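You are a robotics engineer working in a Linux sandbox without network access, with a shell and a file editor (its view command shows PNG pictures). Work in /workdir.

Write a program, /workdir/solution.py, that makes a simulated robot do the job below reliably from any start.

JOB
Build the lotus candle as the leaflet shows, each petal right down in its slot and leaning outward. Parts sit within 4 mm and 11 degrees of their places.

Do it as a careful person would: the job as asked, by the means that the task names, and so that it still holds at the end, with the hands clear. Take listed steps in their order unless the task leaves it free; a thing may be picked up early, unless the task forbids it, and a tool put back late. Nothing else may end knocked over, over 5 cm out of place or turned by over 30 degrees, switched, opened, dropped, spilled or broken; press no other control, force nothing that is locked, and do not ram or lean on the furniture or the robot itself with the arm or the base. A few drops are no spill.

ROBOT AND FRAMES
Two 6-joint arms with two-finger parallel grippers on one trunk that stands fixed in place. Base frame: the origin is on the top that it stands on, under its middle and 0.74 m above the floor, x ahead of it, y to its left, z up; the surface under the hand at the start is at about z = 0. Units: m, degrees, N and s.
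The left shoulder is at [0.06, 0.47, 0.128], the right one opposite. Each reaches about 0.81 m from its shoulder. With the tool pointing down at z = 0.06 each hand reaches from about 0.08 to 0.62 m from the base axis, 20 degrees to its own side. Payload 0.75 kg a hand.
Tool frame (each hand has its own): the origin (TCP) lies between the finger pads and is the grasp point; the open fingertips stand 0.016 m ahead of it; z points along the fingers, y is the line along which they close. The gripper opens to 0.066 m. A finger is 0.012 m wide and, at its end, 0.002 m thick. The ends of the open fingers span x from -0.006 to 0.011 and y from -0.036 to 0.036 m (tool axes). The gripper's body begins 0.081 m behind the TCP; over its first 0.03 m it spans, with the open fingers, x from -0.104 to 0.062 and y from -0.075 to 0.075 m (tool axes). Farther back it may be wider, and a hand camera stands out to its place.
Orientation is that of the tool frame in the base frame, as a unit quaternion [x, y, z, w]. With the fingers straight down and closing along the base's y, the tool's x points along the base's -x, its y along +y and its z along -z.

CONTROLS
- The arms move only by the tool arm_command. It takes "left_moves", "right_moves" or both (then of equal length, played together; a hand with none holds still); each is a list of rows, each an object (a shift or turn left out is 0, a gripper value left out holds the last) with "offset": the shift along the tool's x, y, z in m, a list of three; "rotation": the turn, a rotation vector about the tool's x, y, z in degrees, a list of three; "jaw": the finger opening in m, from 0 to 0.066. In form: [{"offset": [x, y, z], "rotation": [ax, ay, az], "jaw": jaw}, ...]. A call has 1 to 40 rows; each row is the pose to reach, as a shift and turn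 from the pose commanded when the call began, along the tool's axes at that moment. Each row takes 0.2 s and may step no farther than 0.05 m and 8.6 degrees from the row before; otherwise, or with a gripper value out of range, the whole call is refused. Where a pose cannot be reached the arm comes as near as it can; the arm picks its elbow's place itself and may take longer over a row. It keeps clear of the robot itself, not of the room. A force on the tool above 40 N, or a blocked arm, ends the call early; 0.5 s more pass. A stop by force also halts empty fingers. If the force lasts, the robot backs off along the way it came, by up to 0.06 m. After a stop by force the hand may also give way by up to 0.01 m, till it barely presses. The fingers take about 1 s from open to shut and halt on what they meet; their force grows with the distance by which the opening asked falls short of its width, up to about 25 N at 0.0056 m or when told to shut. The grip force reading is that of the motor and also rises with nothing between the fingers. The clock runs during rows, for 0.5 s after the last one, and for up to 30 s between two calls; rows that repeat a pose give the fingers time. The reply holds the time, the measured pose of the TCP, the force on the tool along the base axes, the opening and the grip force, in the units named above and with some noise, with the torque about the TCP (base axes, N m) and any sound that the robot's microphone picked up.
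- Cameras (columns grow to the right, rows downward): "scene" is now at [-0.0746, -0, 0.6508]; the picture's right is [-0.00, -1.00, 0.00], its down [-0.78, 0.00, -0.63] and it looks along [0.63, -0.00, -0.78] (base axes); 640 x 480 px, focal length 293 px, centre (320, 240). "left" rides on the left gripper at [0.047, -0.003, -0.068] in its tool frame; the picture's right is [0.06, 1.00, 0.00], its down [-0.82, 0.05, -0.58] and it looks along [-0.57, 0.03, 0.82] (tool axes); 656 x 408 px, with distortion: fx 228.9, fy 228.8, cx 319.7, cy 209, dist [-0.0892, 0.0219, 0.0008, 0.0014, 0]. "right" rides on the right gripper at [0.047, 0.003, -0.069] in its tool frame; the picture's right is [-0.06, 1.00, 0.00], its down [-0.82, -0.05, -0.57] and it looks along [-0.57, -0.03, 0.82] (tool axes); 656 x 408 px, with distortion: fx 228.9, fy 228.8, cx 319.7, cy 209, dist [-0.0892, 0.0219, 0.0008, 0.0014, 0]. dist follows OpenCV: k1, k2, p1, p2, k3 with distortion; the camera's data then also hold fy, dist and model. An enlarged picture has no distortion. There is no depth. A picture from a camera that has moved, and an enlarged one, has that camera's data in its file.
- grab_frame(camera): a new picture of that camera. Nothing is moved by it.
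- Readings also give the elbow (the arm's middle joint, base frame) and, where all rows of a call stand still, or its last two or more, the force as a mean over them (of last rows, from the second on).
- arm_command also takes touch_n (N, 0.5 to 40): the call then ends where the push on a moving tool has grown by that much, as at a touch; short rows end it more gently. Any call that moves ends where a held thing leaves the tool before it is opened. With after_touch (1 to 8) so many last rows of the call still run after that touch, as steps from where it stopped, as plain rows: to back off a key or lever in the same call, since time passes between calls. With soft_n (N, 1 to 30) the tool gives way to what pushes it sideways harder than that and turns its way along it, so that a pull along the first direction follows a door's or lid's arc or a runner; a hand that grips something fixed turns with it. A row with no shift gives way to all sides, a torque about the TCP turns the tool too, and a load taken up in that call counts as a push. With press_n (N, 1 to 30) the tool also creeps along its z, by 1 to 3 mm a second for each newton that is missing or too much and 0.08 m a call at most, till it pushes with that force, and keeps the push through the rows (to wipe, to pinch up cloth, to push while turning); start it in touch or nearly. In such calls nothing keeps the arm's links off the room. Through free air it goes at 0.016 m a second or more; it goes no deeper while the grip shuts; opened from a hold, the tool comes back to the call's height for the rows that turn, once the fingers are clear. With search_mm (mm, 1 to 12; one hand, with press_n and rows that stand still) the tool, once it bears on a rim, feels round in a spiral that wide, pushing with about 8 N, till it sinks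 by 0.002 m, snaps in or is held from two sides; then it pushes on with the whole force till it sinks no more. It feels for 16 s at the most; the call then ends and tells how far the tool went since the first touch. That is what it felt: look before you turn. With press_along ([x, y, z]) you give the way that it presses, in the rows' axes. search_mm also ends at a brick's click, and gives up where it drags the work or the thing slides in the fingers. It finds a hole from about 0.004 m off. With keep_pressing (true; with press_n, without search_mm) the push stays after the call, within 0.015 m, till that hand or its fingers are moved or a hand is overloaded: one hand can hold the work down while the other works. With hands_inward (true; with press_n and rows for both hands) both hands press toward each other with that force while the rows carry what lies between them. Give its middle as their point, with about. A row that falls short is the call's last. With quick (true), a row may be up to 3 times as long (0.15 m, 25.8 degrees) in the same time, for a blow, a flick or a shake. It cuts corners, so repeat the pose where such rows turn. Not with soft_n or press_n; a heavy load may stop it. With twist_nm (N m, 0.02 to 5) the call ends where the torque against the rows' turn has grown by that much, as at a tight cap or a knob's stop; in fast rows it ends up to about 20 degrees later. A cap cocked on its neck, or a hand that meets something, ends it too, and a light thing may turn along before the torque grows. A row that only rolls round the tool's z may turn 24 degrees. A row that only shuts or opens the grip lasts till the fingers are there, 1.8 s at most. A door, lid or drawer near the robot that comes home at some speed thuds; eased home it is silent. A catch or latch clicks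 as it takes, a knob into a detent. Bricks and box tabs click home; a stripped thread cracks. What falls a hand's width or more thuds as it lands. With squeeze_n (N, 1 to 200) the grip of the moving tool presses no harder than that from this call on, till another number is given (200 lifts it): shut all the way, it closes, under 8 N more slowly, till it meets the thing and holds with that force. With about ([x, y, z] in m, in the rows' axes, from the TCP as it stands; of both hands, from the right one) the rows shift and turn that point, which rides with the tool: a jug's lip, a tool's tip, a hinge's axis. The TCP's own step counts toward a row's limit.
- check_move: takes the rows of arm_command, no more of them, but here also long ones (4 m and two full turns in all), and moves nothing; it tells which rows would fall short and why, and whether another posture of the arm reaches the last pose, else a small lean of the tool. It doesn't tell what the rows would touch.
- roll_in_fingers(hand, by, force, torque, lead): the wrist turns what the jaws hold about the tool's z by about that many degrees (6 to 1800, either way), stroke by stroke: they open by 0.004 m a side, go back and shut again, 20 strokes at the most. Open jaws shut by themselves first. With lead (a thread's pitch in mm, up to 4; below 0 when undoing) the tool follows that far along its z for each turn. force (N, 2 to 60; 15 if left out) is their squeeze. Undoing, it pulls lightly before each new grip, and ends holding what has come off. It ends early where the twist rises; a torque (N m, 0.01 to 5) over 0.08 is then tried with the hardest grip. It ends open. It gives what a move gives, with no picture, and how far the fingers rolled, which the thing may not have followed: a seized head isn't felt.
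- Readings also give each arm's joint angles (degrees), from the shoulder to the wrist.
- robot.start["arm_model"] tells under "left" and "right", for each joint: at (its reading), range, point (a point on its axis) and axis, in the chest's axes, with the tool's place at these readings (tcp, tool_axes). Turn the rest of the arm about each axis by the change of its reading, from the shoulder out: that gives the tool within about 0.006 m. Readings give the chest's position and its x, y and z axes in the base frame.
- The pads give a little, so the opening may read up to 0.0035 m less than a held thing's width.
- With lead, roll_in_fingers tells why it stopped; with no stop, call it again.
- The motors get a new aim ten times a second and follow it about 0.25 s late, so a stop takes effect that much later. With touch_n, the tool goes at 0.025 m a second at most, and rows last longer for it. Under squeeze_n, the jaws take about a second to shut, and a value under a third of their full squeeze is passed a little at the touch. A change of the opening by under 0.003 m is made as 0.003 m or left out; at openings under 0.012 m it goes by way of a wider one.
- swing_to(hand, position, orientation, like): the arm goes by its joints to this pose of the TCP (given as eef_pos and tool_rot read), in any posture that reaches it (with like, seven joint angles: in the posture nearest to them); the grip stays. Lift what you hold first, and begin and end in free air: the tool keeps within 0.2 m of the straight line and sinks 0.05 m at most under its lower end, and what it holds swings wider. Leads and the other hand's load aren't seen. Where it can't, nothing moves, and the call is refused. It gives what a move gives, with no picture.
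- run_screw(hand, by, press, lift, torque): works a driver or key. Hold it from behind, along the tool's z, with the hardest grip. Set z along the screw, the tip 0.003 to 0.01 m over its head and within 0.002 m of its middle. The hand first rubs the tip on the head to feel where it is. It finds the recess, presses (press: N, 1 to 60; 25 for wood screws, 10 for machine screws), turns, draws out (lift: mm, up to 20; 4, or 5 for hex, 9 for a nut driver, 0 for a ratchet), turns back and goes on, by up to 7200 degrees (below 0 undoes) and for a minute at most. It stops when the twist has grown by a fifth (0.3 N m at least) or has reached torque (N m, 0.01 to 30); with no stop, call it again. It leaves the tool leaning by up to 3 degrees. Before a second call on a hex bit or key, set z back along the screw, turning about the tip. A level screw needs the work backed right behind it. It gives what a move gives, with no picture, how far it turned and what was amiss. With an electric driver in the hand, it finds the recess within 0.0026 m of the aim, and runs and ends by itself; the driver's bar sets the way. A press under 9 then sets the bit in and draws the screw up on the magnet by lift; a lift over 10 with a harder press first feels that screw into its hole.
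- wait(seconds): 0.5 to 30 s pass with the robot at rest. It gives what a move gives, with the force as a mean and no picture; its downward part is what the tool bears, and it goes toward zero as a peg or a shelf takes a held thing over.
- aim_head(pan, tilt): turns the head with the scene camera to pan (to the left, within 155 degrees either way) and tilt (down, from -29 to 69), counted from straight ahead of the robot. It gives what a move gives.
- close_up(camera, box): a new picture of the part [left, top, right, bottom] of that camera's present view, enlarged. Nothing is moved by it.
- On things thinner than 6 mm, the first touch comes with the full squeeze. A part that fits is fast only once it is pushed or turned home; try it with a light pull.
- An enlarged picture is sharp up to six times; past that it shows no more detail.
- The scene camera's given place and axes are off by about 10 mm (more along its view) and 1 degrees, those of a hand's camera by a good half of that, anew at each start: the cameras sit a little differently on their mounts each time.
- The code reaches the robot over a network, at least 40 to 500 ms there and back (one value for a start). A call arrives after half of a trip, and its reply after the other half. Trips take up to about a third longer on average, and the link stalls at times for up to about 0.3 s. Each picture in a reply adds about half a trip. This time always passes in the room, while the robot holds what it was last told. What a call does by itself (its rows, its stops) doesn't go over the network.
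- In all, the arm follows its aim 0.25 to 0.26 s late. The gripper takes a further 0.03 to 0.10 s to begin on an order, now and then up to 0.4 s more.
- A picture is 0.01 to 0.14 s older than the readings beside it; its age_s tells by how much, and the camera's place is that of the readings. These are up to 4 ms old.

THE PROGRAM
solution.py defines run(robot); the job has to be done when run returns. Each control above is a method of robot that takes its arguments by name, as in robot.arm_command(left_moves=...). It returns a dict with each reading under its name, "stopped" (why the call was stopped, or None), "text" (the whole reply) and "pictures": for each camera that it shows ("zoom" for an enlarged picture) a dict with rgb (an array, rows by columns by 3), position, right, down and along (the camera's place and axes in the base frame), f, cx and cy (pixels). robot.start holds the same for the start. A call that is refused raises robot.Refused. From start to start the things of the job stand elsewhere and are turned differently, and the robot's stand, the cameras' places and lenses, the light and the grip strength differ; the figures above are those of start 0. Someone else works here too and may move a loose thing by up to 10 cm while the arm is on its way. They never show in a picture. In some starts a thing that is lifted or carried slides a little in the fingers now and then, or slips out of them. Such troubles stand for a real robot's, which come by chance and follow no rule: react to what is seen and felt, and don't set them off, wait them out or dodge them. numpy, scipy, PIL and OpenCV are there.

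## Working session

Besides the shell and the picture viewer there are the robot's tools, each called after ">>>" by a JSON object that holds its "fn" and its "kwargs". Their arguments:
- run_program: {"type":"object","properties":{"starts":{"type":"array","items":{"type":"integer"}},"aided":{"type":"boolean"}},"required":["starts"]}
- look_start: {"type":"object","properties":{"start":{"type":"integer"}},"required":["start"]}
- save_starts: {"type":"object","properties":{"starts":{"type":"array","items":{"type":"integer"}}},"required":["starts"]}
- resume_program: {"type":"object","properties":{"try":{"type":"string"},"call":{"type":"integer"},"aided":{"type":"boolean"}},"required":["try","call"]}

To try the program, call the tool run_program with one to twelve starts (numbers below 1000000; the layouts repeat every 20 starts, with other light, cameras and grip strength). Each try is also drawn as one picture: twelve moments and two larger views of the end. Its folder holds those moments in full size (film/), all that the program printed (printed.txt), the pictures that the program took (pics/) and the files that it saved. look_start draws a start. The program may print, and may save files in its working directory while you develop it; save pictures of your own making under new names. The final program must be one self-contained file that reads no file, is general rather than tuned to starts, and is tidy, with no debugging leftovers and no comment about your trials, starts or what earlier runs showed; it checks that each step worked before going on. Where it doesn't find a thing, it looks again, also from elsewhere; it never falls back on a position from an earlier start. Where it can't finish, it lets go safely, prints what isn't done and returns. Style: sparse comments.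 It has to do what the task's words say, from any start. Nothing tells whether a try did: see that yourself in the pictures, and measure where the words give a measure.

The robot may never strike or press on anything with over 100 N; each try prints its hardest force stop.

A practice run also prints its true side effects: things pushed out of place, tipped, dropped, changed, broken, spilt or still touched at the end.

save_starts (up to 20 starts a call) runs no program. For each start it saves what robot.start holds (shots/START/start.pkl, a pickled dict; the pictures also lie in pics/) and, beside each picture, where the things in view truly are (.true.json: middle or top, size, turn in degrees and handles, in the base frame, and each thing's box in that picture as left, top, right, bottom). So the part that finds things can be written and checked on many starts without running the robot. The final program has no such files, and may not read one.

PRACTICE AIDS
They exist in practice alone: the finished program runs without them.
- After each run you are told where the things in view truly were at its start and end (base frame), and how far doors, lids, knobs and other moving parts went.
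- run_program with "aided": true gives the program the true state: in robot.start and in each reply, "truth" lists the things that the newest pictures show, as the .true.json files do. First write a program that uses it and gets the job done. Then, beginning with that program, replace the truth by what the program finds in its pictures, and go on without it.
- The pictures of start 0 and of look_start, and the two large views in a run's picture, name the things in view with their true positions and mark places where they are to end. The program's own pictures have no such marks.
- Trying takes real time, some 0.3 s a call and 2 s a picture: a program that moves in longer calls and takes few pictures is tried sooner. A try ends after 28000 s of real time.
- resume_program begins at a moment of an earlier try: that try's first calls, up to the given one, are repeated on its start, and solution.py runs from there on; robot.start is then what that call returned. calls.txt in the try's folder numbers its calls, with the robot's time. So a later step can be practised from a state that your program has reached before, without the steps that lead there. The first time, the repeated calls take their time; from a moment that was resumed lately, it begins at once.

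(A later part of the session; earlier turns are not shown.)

```bash
cd /workdir && cat src/geo.py src/kin.py src/view.py src/base.py
```

```text
import itertools
import math
from contextlib import ExitStack, contextmanager
from functools import partial

import cv2
import numpy as np
from scipy.optimize import linear_sum_assignment
from scipy.spatial.transform import Rotation

MM = 1e-3
DEG = math.pi / 180
NEVER = math.inf


# ---------------------------------------------------------------- geometry

def shift(x=0.0, y=0.0, z=0.0):
    T = np.eye(4)
    T[:3, 3] = x, y, z
    return T


def turn(axis, angle):
    c, s = math.cos(angle), math.sin(angle)
    i, j = (axis + 1) % 3, (axis + 2) % 3
    T = np.eye(4)
    T[i, i], T[i, j], T[j, i], T[j, j] = c, -s, s, c
    return T


def rx(angle):
    return turn(0, angle)


def ry(angle):
    return turn(1, angle)


def rz(angle):
    return turn(2, angle)


def inv(T):
    out = np.eye(4)
    out[:3, :3] = T[:3, :3].T
    out[:3, 3] = -T[:3, :3].T @ T[:3, 3]
    return out


def to_pose(v):
    T = np.eye(4)
    T[:3, :3] = cv2.Rodrigues(np.array(v[3:6], float))[0]
    T[:3, 3] = v[:3]
    return T


def to_vector(T):
    return np.r_[T[:3, 3], Rotation.from_matrix(T[:3, :3]).as_rotvec()]


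def apply(T, points):
    return np.asarray(points) @ T[:3, :3].T + T[:3, 3]


def moved(T, offset):
    return shift(*offset) @ T


def unit(v):
    return v / np.maximum(np.linalg.norm(v, axis=-1, keepdims=True), 1e-12)


def norm(v):
    return float(np.linalg.norm(v))


def wrap(angle):
    return (angle + math.pi) % (2 * math.pi) - math.pi


def heading(T):
    return math.atan2(T[1, 0] - T[0, 1], T[0, 0] + T[1, 1])


def on_floor(x, y, angle):
    return shift(x, y) @ rz(angle)


def levelled(T):
    return on_floor(T[0, 3], T[1, 3], heading(T))


def tilt(T):
    return math.acos(min(1.0, max(-1.0, T[2, 2])))


def gap(A, B):
    v = to_vector(inv(A) @ B)
    return norm(v[:3]), norm(v[3:])


def blend(A, B, share):
    return A @ to_pose(to_vector(inv(A) @ B) * share)


# ---------------------------------------------------------------- kinematics

JOINTS = [0, 1, 3, 4, 5, 6]
FLANGE = ry(90 * DEG)
ELBOW_LEAD = math.atan2(0.05955, 0.3)


class Kinematics:
    def __init__(self, start, side):
        model = start["arm_model"][side]
        point = np.array(model["point"])
        self.sign = -1 if side == "left" else 1
        self.shoulder = point[1] + [0, 0, start["chest position"][2]]
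        self.upper = norm(point[3] - point[1])
        self.fore = norm(point[5] - point[3])
        self.hand = norm(point[5] - model["tcp"])
        self.limits = np.array(model["range"])[JOINTS] * DEG

    def frames(self, q):
        s = self.sign
        waist = shift(*self.shoulder) @ rz(s * q[0])
        upper = waist @ ry(q[1] + ELBOW_LEAD)
        elbow = upper @ shift(z=self.upper) @ ry(q[2] - ELBOW_LEAD - 90 * DEG)
        fore = elbow @ shift(x=self.fore) @ rx(s * q[3])
        wrist = fore @ ry(q[4])
        roll = wrist @ rx(s * q[5])
        return waist, upper, elbow, fore, wrist, roll, roll @ shift(x=self.hand) @ FLANGE

    def forward(self, q):
        return self.frames(q)[-1]

    def axes(self, frames):
        s = self.sign
        return np.array([k * T[:3, i] for T, i, k in zip(frames, (2, 1, 1, 0, 1, 0), (s, 1, 1, s, 1, s))])

    def jacobian(self, q):
        frames = self.frames(q)
        axes = self.axes(frames)
        arms = frames[-1][:3, 3] - np.array([T[:3, 3] for T in frames[:6]])
        return np.vstack([np.cross(axes, arms).T, axes.T])

    def inverse(self, T, near=None):
        """Joint angles for a tool pose, or None; with near, the wrist roll is not wrapped."""
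        w = T[:3, 3] - self.hand * T[:3, 2] - self.shoulder
        azimuth, out, far = math.atan2(w[1], w[0]), math.hypot(w[0], w[1]), norm(w)
        bend = (far ** 2 - self.upper ** 2 - self.fore ** 2) / (2 * self.upper * self.fore)
        if abs(bend) > 0.995:
            return None
        bend = math.acos(bend)
        lean = math.atan2(out, w[2]) - math.atan2(self.fore * math.sin(bend), self.upper + self.fore * math.cos(bend))
        W = (rz(azimuth) @ ry(lean + bend - 90 * DEG)).T[:3, :3] @ T[:3, :3] @ FLANGE[:3, :3].T
        s = self.sign
        q = np.array([s * azimuth, lean - ELBOW_LEAD, bend + ELBOW_LEAD, s * math.atan2(W[1, 0], -W[2, 0]),
                      math.acos(min(1.0, max(-1.0, W[0, 0]))), s * math.atan2(W[0, 1], W[0, 2])])
        if near is not None:
            q[5] = near[5] + wrap(q[5] - near[5])
        return q

    def margin(self, q):
        return -1.0 if q is None else float(np.min(np.minimum(q - self.limits[:, 0], self.limits[:, 1] - q)))

    def measured(self, reading, side):
        q = np.array(reading[side + "_joint angles"])[JOINTS] * DEG
        miss = np.array(reading[side + "_eef_pos"]) - self.forward(q)[:3, 3]
        J = self.jacobian(q)[:3]
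        return q + J.T @ np.linalg.solve(J @ J.T + 0.02 * np.eye(3), miss)


# ---------------------------------------------------------------- pictures

# Hues are log(red / green), log(blue / green) after white balance, with their spreads.
HUES = {
    "blue": ((-0.43, 0.165), (0.13, 0.07)),
    "pink": ((0.49, 0.06), (0.13, 0.07)),
    "white": ((0.045, -0.135), (0.04, 0.05)),
    "green": ((-0.125, -0.22), (0.055, 0.075)),
    "wood": ((0.27, -0.27), (0.08, 0.08)),
    "wax": ((0.25, -0.72), (0.12, 0.2)),
    "grey": ((-0.015, 0.03), (0.04, 0.045)),
}


def given_pose(picture):
    U, _, V = np.linalg.svd(np.c_[picture["right"], picture["down"], picture["along"]])
    T = shift(*picture["position"])
    T[:3, :3] = U @ V
    return T


def hue_of(colours, cast):
    logs = np.log(colours + 4.0)
    return logs[..., 0] - logs[..., 1] - cast[0], logs[..., 2] - logs[..., 1] - cast[1]


def share_of(kind, colours, cast):
    """How likely these colours are of that kind, from 0 to 1."""
    a, b = hue_of(colours, cast)
    light = colours.mean(-1)
    usual = np.clip(light.sum() / max(light.size, 1), 30, 130)
    grain = (3.0 / (light + 4.0)) ** 2
    total, own = 1e-4, 0.0
    for name, ((a0, b0), (sa, sb)) in HUES.items():
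        like = np.exp(-0.5 * ((a - a0) ** 2 / (sa * sa + grain) + (b - b0) ** 2 / (sb * sb + grain)))
        if name == "white":
            like = like * np.clip(light / usual * 5 - 2.2, 0, 1)
        total = total + like
        if name == kind:
            own = like
    return own / total


class View:
    """An undistorted picture with the camera's pose in the room."""

    def __init__(self, picture, pose, cast, joints=None):
        self.rgb = cv2.GaussianBlur(picture["rgb"].astype(np.float32), (0, 0), 0.8)
        self.f = picture["f"]
        self.centre = np.array([picture["cx"], picture["cy"]]) - 0.5
        self.size = np.array(self.rgb.shape[1::-1])
        self.joints = joints
        self.pose = pose
        self.cast = cast
        self.covered = np.zeros(self.rgb.shape[:2], np.uint8)
        self.shares = {}

    def share(self, kind):
        if kind == "paper" and kind not in self.shares:
            self.shares[kind] = np.log(self.rgb.mean(2) + 10)
        if kind not in self.shares:
            self.shares[kind] = share_of(kind, self.rgb, self.cast).astype(np.float32)
        return self.shares[kind]

    def pixels(self, local):
        return local[..., :2] / np.maximum(local[..., 2:], 5 * MM) * self.f + self.centre

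    def project(self, points, pose=None):
        T = inv(self.pose)
        return self.pixels(apply(T if pose is None else T @ pose, points))

    def on_level(self, pixels, z):
        rays = np.insert((np.asarray(pixels, float) - self.centre) / self.f, 2, 1.0, axis=-1) @ self.pose[:3, :3].T
        return self.pose[:3, 3] + rays * ((z - self.pose[2, 3]) / np.minimum(rays[..., 2:], -0.05))

    def scale(self, point):
        return self.f / max(apply(inv(self.pose), point)[2], 0.03)

    def read(self, image, pixels, smooth=True):
        grid = np.asarray(pixels, np.float32)
        flat = np.resize(grid, (-(-grid[..., 0].size // 512), 512, 2))
        if not flat.size:
            return np.zeros(grid.shape[:-1] + image.shape[2:], image.dtype)
        got = cv2.remap(image, flat, None, cv2.INTER_LINEAR if smooth else cv2.INTER_NEAREST,
                        borderMode=cv2.BORDER_REPLICATE)
        return got.reshape(-1, *image.shape[2:])[:grid[..., 0].size].reshape(grid.shape[:-1] + image.shape[2:])

    def hull(self, points):
        """The mask of a convex body, given by points all along its edges."""
        local = apply(inv(self.pose), points)
        pixels = self.pixels(local[local[:, 2] > 10 * MM]).clip(-9000, 9000).astype(np.int32)
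        mask = np.zeros_like(self.covered)
        return cv2.fillConvexPoly(mask, cv2.convexHull(pixels), 1) if len(pixels) else mask

    def cover(self, points):
        self.covered |= self.hull(points)

    def shows(self, pixels):
        inside = np.all((pixels > 3) & (pixels < self.size - 4), axis=-1)
        return inside & (self.read(self.covered, pixels, False) == 0)

    def across(self, pose, points, tangents, outward):
        """Pixels of edge points, and the picture's unit normals that point outward there."""
        at = self.project(points, pose)
        along = unit(self.project(points + tangents * 0.1 * MM, pose) - at)
        normals = along[:, ::-1] * [1, -1]
        side = np.sum(normals * (self.project(points + outward * 0.1 * MM, pose) - at), axis=1)
        return at, normals * np.where(side < 0, -1, 1)[:, None]

    def profile(self, image, at, normals, steps):
        return self.read(image, at[:, None] + normals[:, None] * np.asarray(steps)[..., None])


# ---------------------------------------------------------------- fitting models to edges

def search_steps(reach):
    count = int(min(max(reach / 0.5, 3), 24))
    return np.linspace(-reach, reach, 2 * count + 1)


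def best_step(response, steps):
    """Place and height of each row's best peak, nearer ones preferred."""
    rows = np.arange(len(response))
    i = np.clip((response * (1 - 0.35 * (steps / steps[-1]) ** 2)).argmax(1), 1, len(steps) - 2)
    i = np.clip(i + (response[rows, i + 1] > response[rows, i]) - (response[rows, i - 1] > response[rows, i]),
                1, len(steps) - 2)
    a, b, c = response[rows, i - 1], response[rows, i], response[rows, i + 1]
    fine = np.clip(0.5 * (a - c) / np.minimum(a - 2 * b + c, -1e-9), -1, 1)
    return steps[i] + fine * (steps[1] - steps[0]), np.where((b >= a) & (b >= c), b, 0.0)


class Edges:
    """Model points and the picture's edges found for them; weights of 0 mark those not found."""

    def __init__(self, view, points, at, normals, offsets, weights):
        self.view, self.points, self.normals, self.weights = view, points, normals, weights
        self.targets = at + normals * offsets[:, None]

    def linearise(self, pose):
        T = inv(self.view.pose) @ pose
        local = apply(T, self.points)
        miss = np.sum((self.view.pixels(local) - self.targets) * self.normals, axis=1)
        slope = np.c_[self.normals, -np.sum(self.normals * local[:, :2], axis=1) / local[:, 2]]
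        slope = (slope * (self.view.f / local[:, 2:])) @ T[:3, :3]
        return miss, np.c_[slope, np.cross(self.points, slope)]


class Prior:
    """Where a thing is expected; the spreads (mm, degrees) hold along the axes of a frame."""

    def __init__(self, pose, mm, degrees, frame=None):
        self.pose = pose
        self.frame = shift(*pose[:3, 3]) if frame is None else frame
        self.weights = 1 / np.r_[np.ones(3) * mm * MM, np.ones(3) * degrees * DEG]

    def linearise(self, pose):
        miss = to_vector(inv(self.frame) @ pose @ inv(self.pose) @ self.frame)
        A = inv(self.frame) @ pose
        J = np.zeros((6, 6))
        J[:3, :3] = J[3:, 3:] = A[:3, :3]
        J[:3, 3:] = np.cross(A[:3, 3], A[:3, :3].T).T
        return miss * self.weights, J * self.weights[:, None]


class Fit:
    def __init__(self, pose, score, count, information):
        self.pose, self.score, self.count, self.information = pose, score, count, information


def align(model, views, pose, prior, reaches):
    """Draws the model's edges onto those of the views, searching ever less far (mm)."""
    for reach in reaches:
        scales = [view.scale(pose[:3, 3]) * MM for view in views]
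        found = [model.match(view, pose, max(reach * scale, 1.5), reach < 0.9) for view, scale in zip(views, scales)]
        for _ in range(3):
            miss, J = prior.linearise(pose)
            H, g = J.T @ J, J.T @ miss
            information, hits = np.zeros((6, 6)), 0.0
            for edges, scale in zip(found, scales):
                miss, J = edges.linearise(pose)
                width = max(0.3 * reach * scale, 0.5)
                w = edges.weights / (1 + (miss / width) ** 2) / (2 * width) ** 2
                information += J.T @ (J * w[:, None])
                g += J.T @ (miss * w)
                hits += np.sum((edges.weights > 0.2) & (np.abs(miss) < max(0.45 * scale, 1.0)))
            pose = pose @ to_pose(-np.linalg.solve(H + information, g))
    count = sum(len(edges.points) for edges in found)
    return Fit(pose, hits / max(count, 20), count, information)


def slide(model, view, pose, reach):
    """The level shift, within reach (mm), that lays the model's outline best over the picture."""
    at, normals, image = model.outline(view, pose)
    scale = view.scale(pose[:3, 3]) * MM
    step = max(1.0, 0.8 * scale, reach * scale / 30)
    soft = cv2.GaussianBlur(image, (0, 0), step)
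    slope = np.dstack([cv2.Sobel(soft, cv2.CV_32F, 1, 0), cv2.Sobel(soft, cv2.CV_32F, 0, 1)]) * step / 8
    line = np.arange(-int(reach * scale / step) - 1, int(reach * scale / step) + 2) * step
    shifts = np.stack(np.meshgrid(line, line), -1).reshape(-1, 2)
    pick = np.linspace(0, len(at) - 1, min(len(at), 120)).astype(int)
    where = at[pick] + shifts[:, None]
    response = -np.sum(view.read(slope, where) * normals[pick], axis=-1) * view.shows(where)
    score = np.tanh(response * 8).sum(1) / max(len(pick), 1)
    middle = view.project(pose[:3, 3])
    goal = view.on_level(middle + shifts[score.argmax()], pose[2, 3])
    return moved(pose, goal - view.on_level(middle, pose[2, 3])), float(score.max())


# ---------------------------------------------------------------- the lotus base

RINGS = {"blue": (8, 69 * MM, 26 * MM, 22.5 * DEG), "pink": (6, 47 * MM, 39 * MM, 0.0),
         "white": (4, 27 * MM, 52 * MM, 45 * DEG)}
TIERS = [(109 * MM, 9 * MM), (80.8 * MM, 26 * MM), (58 * MM, 39 * MM), (36 * MM, 52 * MM)]
SLOT_HALF = np.array([2.7, 8.4]) * MM
CHAMFER = 1.53 * MM
HOLE_RADIUS = 16.4 * MM


def slot_pose(kind, index):
    """Mouth of a slot in the base's frame, x pointing outward."""
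    count, radius, top, phase = RINGS.get(kind, (1, 0.0, TIERS[-1][1], 0.0))
    return rz(phase + 2 * math.pi * index / count) @ shift(radius, 0, top)


def circle(count):
    angles = np.arange(count) * 2 * math.pi / count
    return np.c_[np.cos(angles), np.sin(angles), np.zeros(count)]


def level_tangents(outward):
    return np.cross([0, 0, 1.0], outward)


class BaseModel:
    def __init__(self):
        mouth, outward = [], []
        for side in (1, -1):
            for y in np.linspace(-6.5, 6.5, 5) * MM:
                mouth.append([side * SLOT_HALF[0], y, 0])
                outward.append([side, 0, 0])
            for x in (-1.3 * MM, 1.3 * MM):
                mouth.append([x, side * SLOT_HALF[1], 0])
                outward.append([0, side, 0])
        self.slots = [(kind, i) for kind in RINGS for i in range(RINGS[kind][0])]
        poses = [slot_pose(*slot) for slot in self.slots]
        walls = np.vstack([apply(T, mouth) for T in poses] + [circle(32) * HOLE_RADIUS + [0, 0, TIERS[-1][1]]])
        self.outward = np.vstack([np.array(outward) @ T[:3, :3].T for T in poses] + [circle(32)])
        bevel = np.r_[np.full(len(walls) - 32, CHAMFER), np.full(32, 1.02 * MM)][:, None]
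        self.upper = walls + self.outward * bevel
        self.lower = walls - bevel * [0, 0, 1]
        self.owner = np.r_[np.repeat(np.arange(len(poses)), len(mouth)), np.full(32, len(poses))]
        self.filled = set()

    def in_sight(self, view, pose, points):
        eye = apply(inv(pose), view.pose[:3, 3])
        seen = view.shows(view.project(points, pose))
        for radius, top in TIERS[2:]:
            way = (top - points[:, 2]) / (eye[2] - points[:, 2])
            above = points + (eye - points) * way[:, None]
            seen &= (way < 1e-4) | (np.hypot(above[:, 0], above[:, 1]) > radius + MM)
        return seen

    def mouths(self, view, pose):
        free = ~np.isin(self.owner, [i for i, slot in enumerate(self.slots) if slot in self.filled])
        keep = free & self.in_sight(view, pose, self.upper)
        return self.upper[keep], self.lower[keep], self.outward[keep]

    def rim(self, view, pose):
        outward = circle(72)
        near = outward @ apply(inv(pose), view.pose[:3, 3]) > TIERS[1][0]
        points = outward * TIERS[1][0] + np.outer(np.where(near, TIERS[0][1], TIERS[1][1] - 0.3 * MM), [0, 0, 1])
        keep = self.in_sight(view, pose, points)
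        return points[keep], outward[keep]

    def outline(self, view, pose):
        upper, lower, outward = self.mouths(view, pose)
        rim, away = self.rim(view, pose)
        outward = np.vstack([outward, away])
        at, normals = view.across(pose, np.vstack([(upper + lower) / 2, rim]), level_tangents(outward), outward)
        return at, normals, -np.log(view.rgb[..., 2] + 15) * 0.6

    def match(self, view, pose, reach, fine):
        steps = search_steps(reach)
        half = max(0.7, (steps[1] - steps[0]) * 0.6)
        upper, lower, outward = self.mouths(view, pose)
        at, normals = view.across(pose, upper, level_tangents(outward), outward)
        below = view.project(lower, pose)
        light = view.rgb[..., 1] if fine else np.log(view.rgb[..., 1] + 10)
        rises = [view.profile(light, p, normals, steps + half) - view.profile(light, p, normals, steps - half)
                 for p in (at, below)]
        if fine:
            apart = np.sum((at - below) * normals, axis=1) > 2.2
            (first, high), (second, deep) = best_step(rises[0], steps), best_step(rises[1], steps)
            weights = np.r_[np.clip(high / 10 - 0.3, 0, 1), np.clip(deep / 10 - 0.3, 0, 1)]
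        else:
            apart = np.ones(len(at), bool)
            first, high = best_step(sum(np.sqrt(np.maximum(rise, 0)) for rise in rises), steps)
            second, weights = first, np.tile(np.clip(high - 0.3, 0, 0.5), 2)
        beside = share_of("green", view.read(view.rgb, at + normals * (first[:, None] + 2.5)), view.cast)
        keep = np.tile(apart | (apart.mean() < 0.3 if len(at) else False), 2)
        parts = [(np.vstack([upper, lower])[keep], np.vstack([at, below])[keep], np.vstack([normals, normals])[keep],
                  np.r_[first, second][keep], (weights * np.tile(beside > 0.5, 2))[keep])]
        rim, outward = self.rim(view, pose)
        at, normals = view.across(pose, rim, level_tangents(outward), outward)
        inner, outer = (view.profile(view.rgb, at, normals, steps + side * half) for side in (-1, 1))
        green = share_of("green", view.profile(view.rgb, at, normals, steps - half - 2), view.cast)
        offsets, high = best_step((outer - inner)[..., 2] * (green > 0.5), steps)
        parts.append((rim, at, normals, offsets, np.clip(high / 20 - 0.3, 0, 0.4)))
        return Edges(view, *(np.concatenate(column) for column in zip(*parts)))

    def colour_cast(self, view, pose):
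        points = circle(60) * 78 * MM + [0, 0, TIERS[1][1]]
        points = np.vstack([points, circle(30) * 20 * MM + [0, 0, TIERS[3][1]]])
        colours = view.read(view.rgb, view.project(points[self.in_sight(view, pose, points)], pose))
        return np.median(hue_of(colours, (-0.115, -0.195)), axis=1)


def rough_cast(rgb):
    """White balance from the brightest pale surfaces."""
    colours = cv2.blur(rgb.astype(np.float32), (5, 5))[::3, ::3].reshape(-1, 3)
    pale = colours.min(1)
    return np.median(hue_of(colours[(pale > np.percentile(pale, 93)) & (colours.max(1) < 256)], (0.0, 0.0)), axis=1)
```

```bash
cd /workdir && cat src/shape.py src/room.py
```

```text
# ---------------------------------------------------------------- shapes

# Sections from the foot of the tab to the tip, in mm. Rows: outward, up, half width, half thickness, belly.
SECTIONS = {
    "blue": [[0, 0, 0, 1.2, 2.9, 6.0, 9.3, 12.7, 16.2, 19.9, 23.6, 27.3, 30.9, 34.5, 37.7, 40.4],
             [0, 0.8, 13.5, 18.4, 21.5, 24.9, 28.0, 31.0, 33.9, 36.6, 39.3, 41.9, 44.7, 47.5, 50.9, 54.7],
             [7.3, 8, 8, 11.3, 13.9, 16.7, 18.8, 20.3, 20.5, 20.4, 18.9, 17.1, 14.4, 10.4, 5.6, 0.7],
             [1.8, 2.5, 2.5, 1.85, 1.55, 1.5, 1.45, 1.45, 1.4, 1.35, 1.3, 1.3, 1.25, 1.2, 1.2, 1.15],
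             [0, 0, 0, 0.3, 1.3, 2.0, 2.6, 3.1, 3.3, 3.3, 2.9, 2.4, 1.7, 0.9, 0.3, 0]],
    "pink": [[0, 0, 0, 0.2, 0.8, 2.5, 4.3, 6.4, 8.6, 11.1, 13.6, 16.1, 18.6, 21.1, 23.1, 24.8],
             [0, 0.8, 13.6, 16.8, 19.8, 23.9, 27.9, 31.8, 35.6, 39.2, 42.9, 46.5, 50.2, 53.7, 57.7, 61.8],
             [7.3, 8, 8, 9.6, 11.5, 14.2, 16.6, 18.0, 18.5, 18.5, 17.3, 15.6, 13.2, 9.6, 5.1, 0.7],
             [1.8, 2.5, 2.5, 1.9, 1.65, 1.6, 1.55, 1.55, 1.5, 1.5, 1.45, 1.45, 1.4, 1.35, 1.35, 1.3],
             [0, 0, 0, 0.2, 1.0, 1.6, 2.2, 2.7, 2.8, 2.8, 2.5, 2.0, 1.4, 0.8, 0.2, 0]],
    "white": [[0, 0, 0, 0, 0.1, 0.7, 1.3, 2.1, 3.0, 4.0, 5.1, 6.2, 7.4, 8.6, 9.4, 10.2],
              [0, 0.8, 13.6, 16.8, 19.7, 23.5, 27.4, 31.1, 34.9, 38.7, 42.4, 46.1, 49.7, 53.4, 57.2, 61.0],
              [7.3, 8, 8, 8.6, 9.9, 12.2, 14.0, 15.3, 15.55, 15.5, 14.5, 13.1, 11.1, 7.9, 4.3, 0.7],
              [1.8, 2.5, 2.5, 2.0, 1.8, 1.75, 1.7, 1.65, 1.6, 1.55, 1.5, 1.45, 1.4, 1.35, 1.3, 1.2],
              [0, 0, 0, 0.2, 0.8, 1.3, 1.8, 2.2, 2.25, 2.25, 2.0, 1.6, 1.2, 0.6, 0.2, 0]],
}


class Shape:
    """A body swept through convex sections, matched to pictures by its silhouette."""

    def __init__(self, kind, corners, spacing, joints=None):
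        self.kind = kind
        C = self.corners = corners
        self.pieces = [slice(a, b + 1) for a, b in zip(joints, joints[1:])] if joints else [slice(None)]
        after = np.roll(C, -1, 1)
        faces = unit(np.cross(after[1:] - C[:-1], C[1:] - after[:-1]))
        lids = unit(np.cross(C[[0, -1]], after[[0, -1]]).sum(1, keepdims=True)) * np.ones((C.shape[1], 1))
        caps = np.vstack([-lids[:1], faces, lids[1:]])
        starts = np.vstack([C[:-1], C]).reshape(-1, 3)
        ends = np.vstack([C[1:], after]).reshape(-1, 3)
        normals = np.stack([np.vstack([np.roll(faces, 1, 1), caps[:-1]]), np.vstack([faces, caps[1:]])], 2)
        counts = np.maximum(np.round(np.linalg.norm(ends - starts, axis=1) / spacing), 1).astype(int)
        owner = np.repeat(np.arange(len(counts)), counts)
        share = np.concatenate([(np.arange(n) + 0.5) / n for n in counts])
        self.points = starts[owner] + (ends - starts)[owner] * share[:, None]
        self.tangents = unit(ends - starts)[owner]
        self.normals = normals.reshape(-1, 2, 3)[owner]
        self.lowest = -1.0

    @contextmanager
    def above(self, height):
        """Leaves out what lies below that height, as hidden in a slot."""
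        self.lowest = height
        try:
            yield
        finally:
            self.lowest = -1.0

    def draw(self, pixels, shape):
        image = np.zeros(shape, np.uint8)
        at = np.round(pixels.clip(-4000, 4000) * 16).astype(np.int32)
        for piece in self.pieces:
            cv2.fillConvexPoly(image, cv2.convexHull(at[piece].reshape(-1, 2)), 1, shift=4)
        return image

    def mask(self, view, pose):
        return self.draw(view.project(self.corners, pose), view.covered.shape)

    def rim(self, view, pose):
        """Indices, pixels and normals of the points on the silhouette."""
        sight = self.points - apply(inv(pose), view.pose[:3, 3])
        facing = np.einsum("ijk,ik->ij", self.normals, sight)
        index = np.flatnonzero((facing[:, 0] * facing[:, 1] < 0) & (self.points[:, 2] > self.lowest))
        at, normals = view.across(pose, self.points[index], self.tangents[index], self.normals[index].sum(1))
        corners = view.project(self.corners, pose)
        zoom = 200 / max(np.ptp(corners, axis=(0, 1)).max(), 1)
        origin = corners.min((0, 1)) - 5 / zoom
        probe = np.round((at - origin) * zoom + 2 * normals).astype(int).clip(0, 211)
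        keep = self.draw((corners - origin) * zoom, (212, 212))[probe[:, 1], probe[:, 0]] == 0
        keep &= view.shows(at + 3 * normals) & view.shows(at - 3 * normals)
        return index[keep], at[keep], normals[keep]

    def outline(self, view, pose):
        return *self.rim(view, pose)[1:], view.share(self.kind)

    def match(self, view, pose, reach, fine):
        index, at, normals = self.rim(view, pose)
        steps = search_steps(reach)
        half = max(1.0, steps[1] - steps[0])
        share = view.share(self.kind)
        drop = view.profile(share, at, normals, steps - half - 1) - view.profile(share, at, normals, steps + half + 1)
        inner, outer = (view.profile(view.rgb, at, normals, steps + side * 0.7 * half) for side in (-1, 1))
        contrast = np.linalg.norm(outer - inner, axis=-1)
        if fine:
            offsets, high = best_step(contrast * (drop > 0.3), steps)
            weights = np.clip(high / 12 - 0.3, 0, 1)
        else:
            offsets, high = best_step(np.maximum(drop, 0) * contrast / (contrast + 10), steps)
            weights = np.clip(high * 2 - 0.2, 0, 1)
        return Edges(view, self.points[index], at, normals, offsets, weights)


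class Body(Shape):
    """A shape that is picked up. A grip site is a point, the half width there and its depth in the fingers."""

    def __init__(self, kind, corners, spacing, joints, sites):
        super().__init__(kind, corners, spacing, joints)
        self.sites = sites
        self.middle = sites[0][0]
        self.cloud, self.skin = surface(corners, 4 * MM), surface(corners, 1.2 * MM)

    def resting(self, turned, level=0.0):
        """The pose, turned like that, with the middle over the origin and the lowest point on the level."""
        pose = turned @ shift(*-self.middle)
        return moved(pose, [0, 0, level - apply(pose, self.corners)[..., 2].min()])


class Petal(Body):
    """Its frame stands at the foot of the tab: z up the tab, x the way that the blade leans."""

    turns = [np.eye(4)]
    depth = 12.7 * MM
    lean = 3.5 * DEG

    def __init__(self, kind):
        x, z, wide, thick, belly = np.array(SECTIONS[kind], float) * MM
        spine = np.c_[x, 0 * x, z]
        along = unit(np.diff(spine, axis=0))
        along = unit(np.vstack([along[:1], along]) + np.vstack([along, along[-1:]]))
        back = along[:, ::-1] * [1, 0, -1]
        depths = np.outer(thick, [-1, 1, 1, 1, 1, -1]) + np.outer(belly, [0, 0, 1, 1, 0, 0])
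        sides = np.outer(wide, [-1, -1, -0.4, 0.4, 1, 1])
        corners = spine[:, None] + back[:, None] * depths[..., None] + sides[..., None] * [0, 1, 0]
        sites = [((spine[8] + spine[9]) / 2, wide[8], 6 * MM), (np.array([0, 0, 5 * MM]), wide[1], 9 * MM)]
        super().__init__(kind, corners, 2 * MM, [0, 2, 3, 4, 5, 12, 15], sites)
        heel, tip = corners[1, 1], corners[-1, 1]
        self.face_up = math.atan2(tip[2] - heel[2], tip[0] - heel[0])
        self.face_down = -math.pi + math.atan2(along[7, 2], along[7, 0])
        self.flat = [self.face_up, self.face_down]
        weight = spine[7] + back[7] * MM
        self.upright = (-math.atan2(weight[0], weight[2]), math.pi - math.atan2(*(spine[-1] - weight)[[0, 2]]))
        self.rest = self.face_up
        blade = shift(*self.middle) @ ry(math.atan2(along[8, 0], along[8, 2]))
        self.flips = [blade @ turn(axis, math.pi) @ inv(blade) for axis in range(3)]


class Candle(Body):
    turns = [rz(angle * DEG) for angle in range(0, 360, 15)]
    depth = 13.2 * MM
    lean = 0.0
    height = 70.7 * MM
    flat = [0.0, 90 * DEG]
    upright = (0.0, 0.0)
    rest = 0.0
    flips = []

    def __init__(self):
        rings = [(13.4, 0), (15.5, 2.1), (15.5, 68.6), (13.4, 70.7)]
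        corners = np.array([circle(32) * radius + [0, 0, z] for radius, z in rings]) * MM
        super().__init__("wax", corners, 3 * MM, None, [(np.array([0, 0, 58 * MM]), 15.5 * MM, 5 * MM)])


def surface(corners, spacing):
    """Points all over a swept body, about that far apart."""
    def steps(a, b):
        count = int(np.linalg.norm(b - a, axis=-1).max() / spacing) + 1
        return [a + (b - a) * i / count for i in range(count)]

    lids = [np.broadcast_to(section.mean(0), section.shape) for section in corners[[0, -1]]]
    sections = [lids[0], *corners, lids[1]]
    rings = [ring for a, b in zip(sections, sections[1:]) for ring in steps(a, b)]
    points = np.array([p for ring in rings for a, b in zip(ring, np.roll(ring, -1, 0)) for p in steps(a, b)])
    return points[np.unique(np.round(points / (0.5 * spacing)), axis=0, return_index=True)[1]]


def stack(sections):
    """Corners from rectangles (mm), each given as z, x from, x to, y from, y to."""
    return np.array([[[a, c, z], [b, c, z], [b, d, z], [a, d, z]] for z, a, b, c, d in sections]) * MM


SHAPES = {"blue": Petal("blue"), "pink": Petal("pink"), "white": Petal("white"), "wax": Candle()}
RACK_TOP, RACK_FLOOR = 20 * MM, 8 * MM
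RACK = Shape("wood", stack([(z, -105, 105, -105, 105) for z in (0, RACK_TOP / MM)]), 6 * MM)
LEAFLET = Shape("paper", stack([(0, 0, 4, -211, 211), (262, 151, 155, -211, 211)]), 10 * MM)


# ---------------------------------------------------------------- the hand and what it must clear

FINGER = stack([(16, -4, 8, 0, 2), (0, -8.5, 12.5, 0.8, 8), (-38, -26, 23, 3, 25), (-50, -31, 31, 3, 29),
                (-70, -27, 27, 3, 33)])
FINGER_POINTS = surface(FINGER, 5.5 * MM)
HAND_POINTS = np.vstack([surface(stack([(low, *plan), (high, *plan)]), 10 * MM) for low, high, *plan in [
    (-104, -68, -41, 35, -81, 81), (-100, -65, 35, 67, -16, 16), (-140, -92, -112, -41, -30, 30),
    (-240, -104, -38, 38, -38, 38)]])
PAD_MIDDLE, FINGERTIP = 2 * MM, 16 * MM


def both_sides(points, opening):
    points = points + [0, opening / 2, 0]
    return np.stack([points, points * [1, -1, 1]])


def finger_points(opening):
    return both_sides(FINGER_POINTS, opening).reshape(-1, 3)


class Part:
    """A petal or the candle. It stands in a rack or in a slot of the base, or else it is loose."""

    def __init__(self, shape, pose, racked=False):
        self.shape, self.pose, self.racked = shape, pose, racked
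        self.slot = None
        self.examined = False
        self.failures = 0

    @property
    def middle(self):
        return apply(self.pose, self.shape.middle)


class Heights:
    """The top of whatever stands at each millimetre of the table."""

    corner = np.array([-0.3, -0.85])
    size = np.array([1200, 1700])

    def __init__(self, grid=None):
        self.grid = np.zeros(self.size[::-1], np.float32) if grid is None else grid

    def cells(self, points):
        return ((points[..., :2] - self.corner) / MM + 0.5).astype(np.int32).clip(0, self.size - 1)

    def at(self, points):
        cells = self.cells(np.asarray(points))
        return self.grid[cells[..., 1], cells[..., 0]]

    def clearance(self, points):
        return (points[..., 2] - self.at(points)).min(-1)

    def grown(self, margin):
        size = 2 * int(margin / MM) + 1
        grid = cv2.dilate(self.grid, np.ones((size, size), np.uint8))
        return Heights(grid + np.float32(margin) * (grid > 0))

    def window(self, cells, rim):
        low, high = np.maximum(cells.min(0) - rim, 0), cells.max(0) + rim + 1
        return self.grid[low[1]:high[1], low[0]:high[0]], cells - low

    def add_prism(self, outline, top):
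        window, cells = self.window(self.cells(outline), 0)
        np.maximum(window, cv2.fillConvexPoly(np.zeros_like(window), cells, top), out=window)

    def add_points(self, points, grow):
        window, cells = self.window(self.cells(points), grow)
        layer = np.zeros_like(window)
        np.maximum.at(layer, (cells[:, 1], cells[:, 0]), points[:, 2] + grow * MM)
        np.maximum(window, cv2.dilate(layer, disc(grow)), out=window)


def disc(radius):
    return cv2.getStructuringElement(cv2.MORPH_ELLIPSE, (2 * radius + 1, 2 * radius + 1))


class Room:
    def __init__(self, shoulders):
        self.shoulders = shoulders
        self.base = self.leaflet = None
        self.racks, self.parts = [], []
        self.vain = []  # tool poses from which a grip has failed
        self.clutter = 62 * MM

    @property
    def seated(self):
        return {part.slot: part for part in self.parts if part.slot}

    def seat(self, slot, base=None):
        """Where the foot of a part belongs."""
        return (self.base if base is None else base) @ slot_pose(*slot) @ shift(z=-SHAPES[slot[0]].depth)

    @staticmethod
    def sits(pose, seat, height):
        """Whether a part stands upright in that seat, at most that far above it."""
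        miss = inv(seat) @ pose
        return norm(miss[:2, 3]) < 3 * MM and -4 * MM < miss[2, 3] < height and tilt(miss) < 9 * DEG

    def free_slots(self, kind):
        return [(kind, i) for i in range(RINGS[kind][0] if kind in RINGS else 1) if (kind, i) not in self.seated]

    def slot_of(self, part):
        for slot in self.free_slots(part.shape.kind):
            facing = slot[0] == "wax" or gap(self.seat(slot), part.pose)[1] < 10 * DEG
            if facing and self.sits(part.pose, self.seat(slot), 2 * MM):
                return slot
        return None

    @staticmethod
    def settled(part, pose):
        """The pose, brought down or up onto the table or a rack where it nearly lies on one."""
        if part.racked:
            return pose
        lowest = apply(pose, part.shape.corners)[..., 2].min()
        level = min((0.0, RACK_TOP), key=lambda z: abs(z - lowest))
        return moved(pose, [0, 0, level - lowest]) if abs(level - lowest) < 3.5 * MM else pose

    def behind_leaflet(self, points):
        """How far the points lie behind the plane of the leaning leaflet."""
        if self.leaflet is None:
            return np.full(np.shape(points)[:-1], -NEVER)
        return apply(inv(self.leaflet), points) @ unit(np.cross([0, 1, 0], LEAFLET.corners[1, 0] - LEAFLET.corners[0, 0]))

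    def out_from_under(self, points):
        """The sideways shift that frees these points from under the leaflet."""
        behind = points[self.behind_leaflet(points) > 4 * MM]
        if not len(behind):
            return np.zeros(3)
        x, y, _ = apply(inv(self.leaflet), behind).T
        back, half, _ = LEAFLET.corners[1, 2]
        far = half + 10 * MM - np.abs(y).min() if x.min() < back + 0.02 else 0.0
        return self.leaflet[:3, 1] * np.sign(y.mean()) * max(far, 0.0)

    def move_base(self, base):
        for part in self.seated.values():
            part.pose = base @ inv(self.base) @ part.pose
        self.base = base

    def floor(self, grow=2 * MM):
        """Heights of what a part may lie on, widened by grow."""
        heights = Heights()
        for radius, top in TIERS:
            heights.add_prism(apply(self.base, circle(48) * (radius + grow)), top)
        for rack in self.racks:
            heights.add_prism(apply(rack, RACK.corners[0] + np.sign(RACK.corners[0]) * grow), RACK_TOP)
        for radius, top in [(55 * MM, 0.12), (34 * MM, 1.0)]:
            heights.add_prism(circle(24) * (radius + grow), top)
        for shoulder in self.shoulders:
            heights.add_prism(apply(rz(22.5 * DEG), circle(8) * (112 * MM + grow)) + shoulder, 14 * MM)
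            heights.add_prism(stack([(0, -260, 0, -70, 70)])[0] + shoulder, 0.08)
            for radius, top in [(70 * MM, 0.09), (48 * MM, 0.2)]:
                heights.add_prism(circle(24) * (radius + grow) + shoulder, top)
        return heights

    def heights(self, without=None, grow=2 * MM):
        """Heights of everything; until the table has been surveyed, clutter is taken to stand all over it."""
        heights = Heights(np.maximum(self.floor(grow).grid, self.clutter, dtype=np.float32))
        back, half, top = LEAFLET.corners[1, 2]
        for share in np.linspace(0.01, 1, 60) if self.leaflet is not None else []:
            plan = np.array([[share * back - 10 * MM - 2 * grow, half + 2 * grow, 0], [back + 0.02, half + 2 * grow, 0]])
            heights.add_prism(apply(self.leaflet, np.vstack([plan, plan[::-1] * [1, -1, 1]])), share * top + grow)
        for part in self.parts:
            if part is not without:
                doubt = 0 if part.slot or part.examined else 2
                heights.add_points(apply(part.pose, part.shape.skin), max(round(grow / MM), 1) + doubt)
                if part.shape.kind == "wax":
                    heights.add_points(apply(part.pose, [[0, 0, part.shape.height + 10 * MM]]), 5)
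        return heights
```

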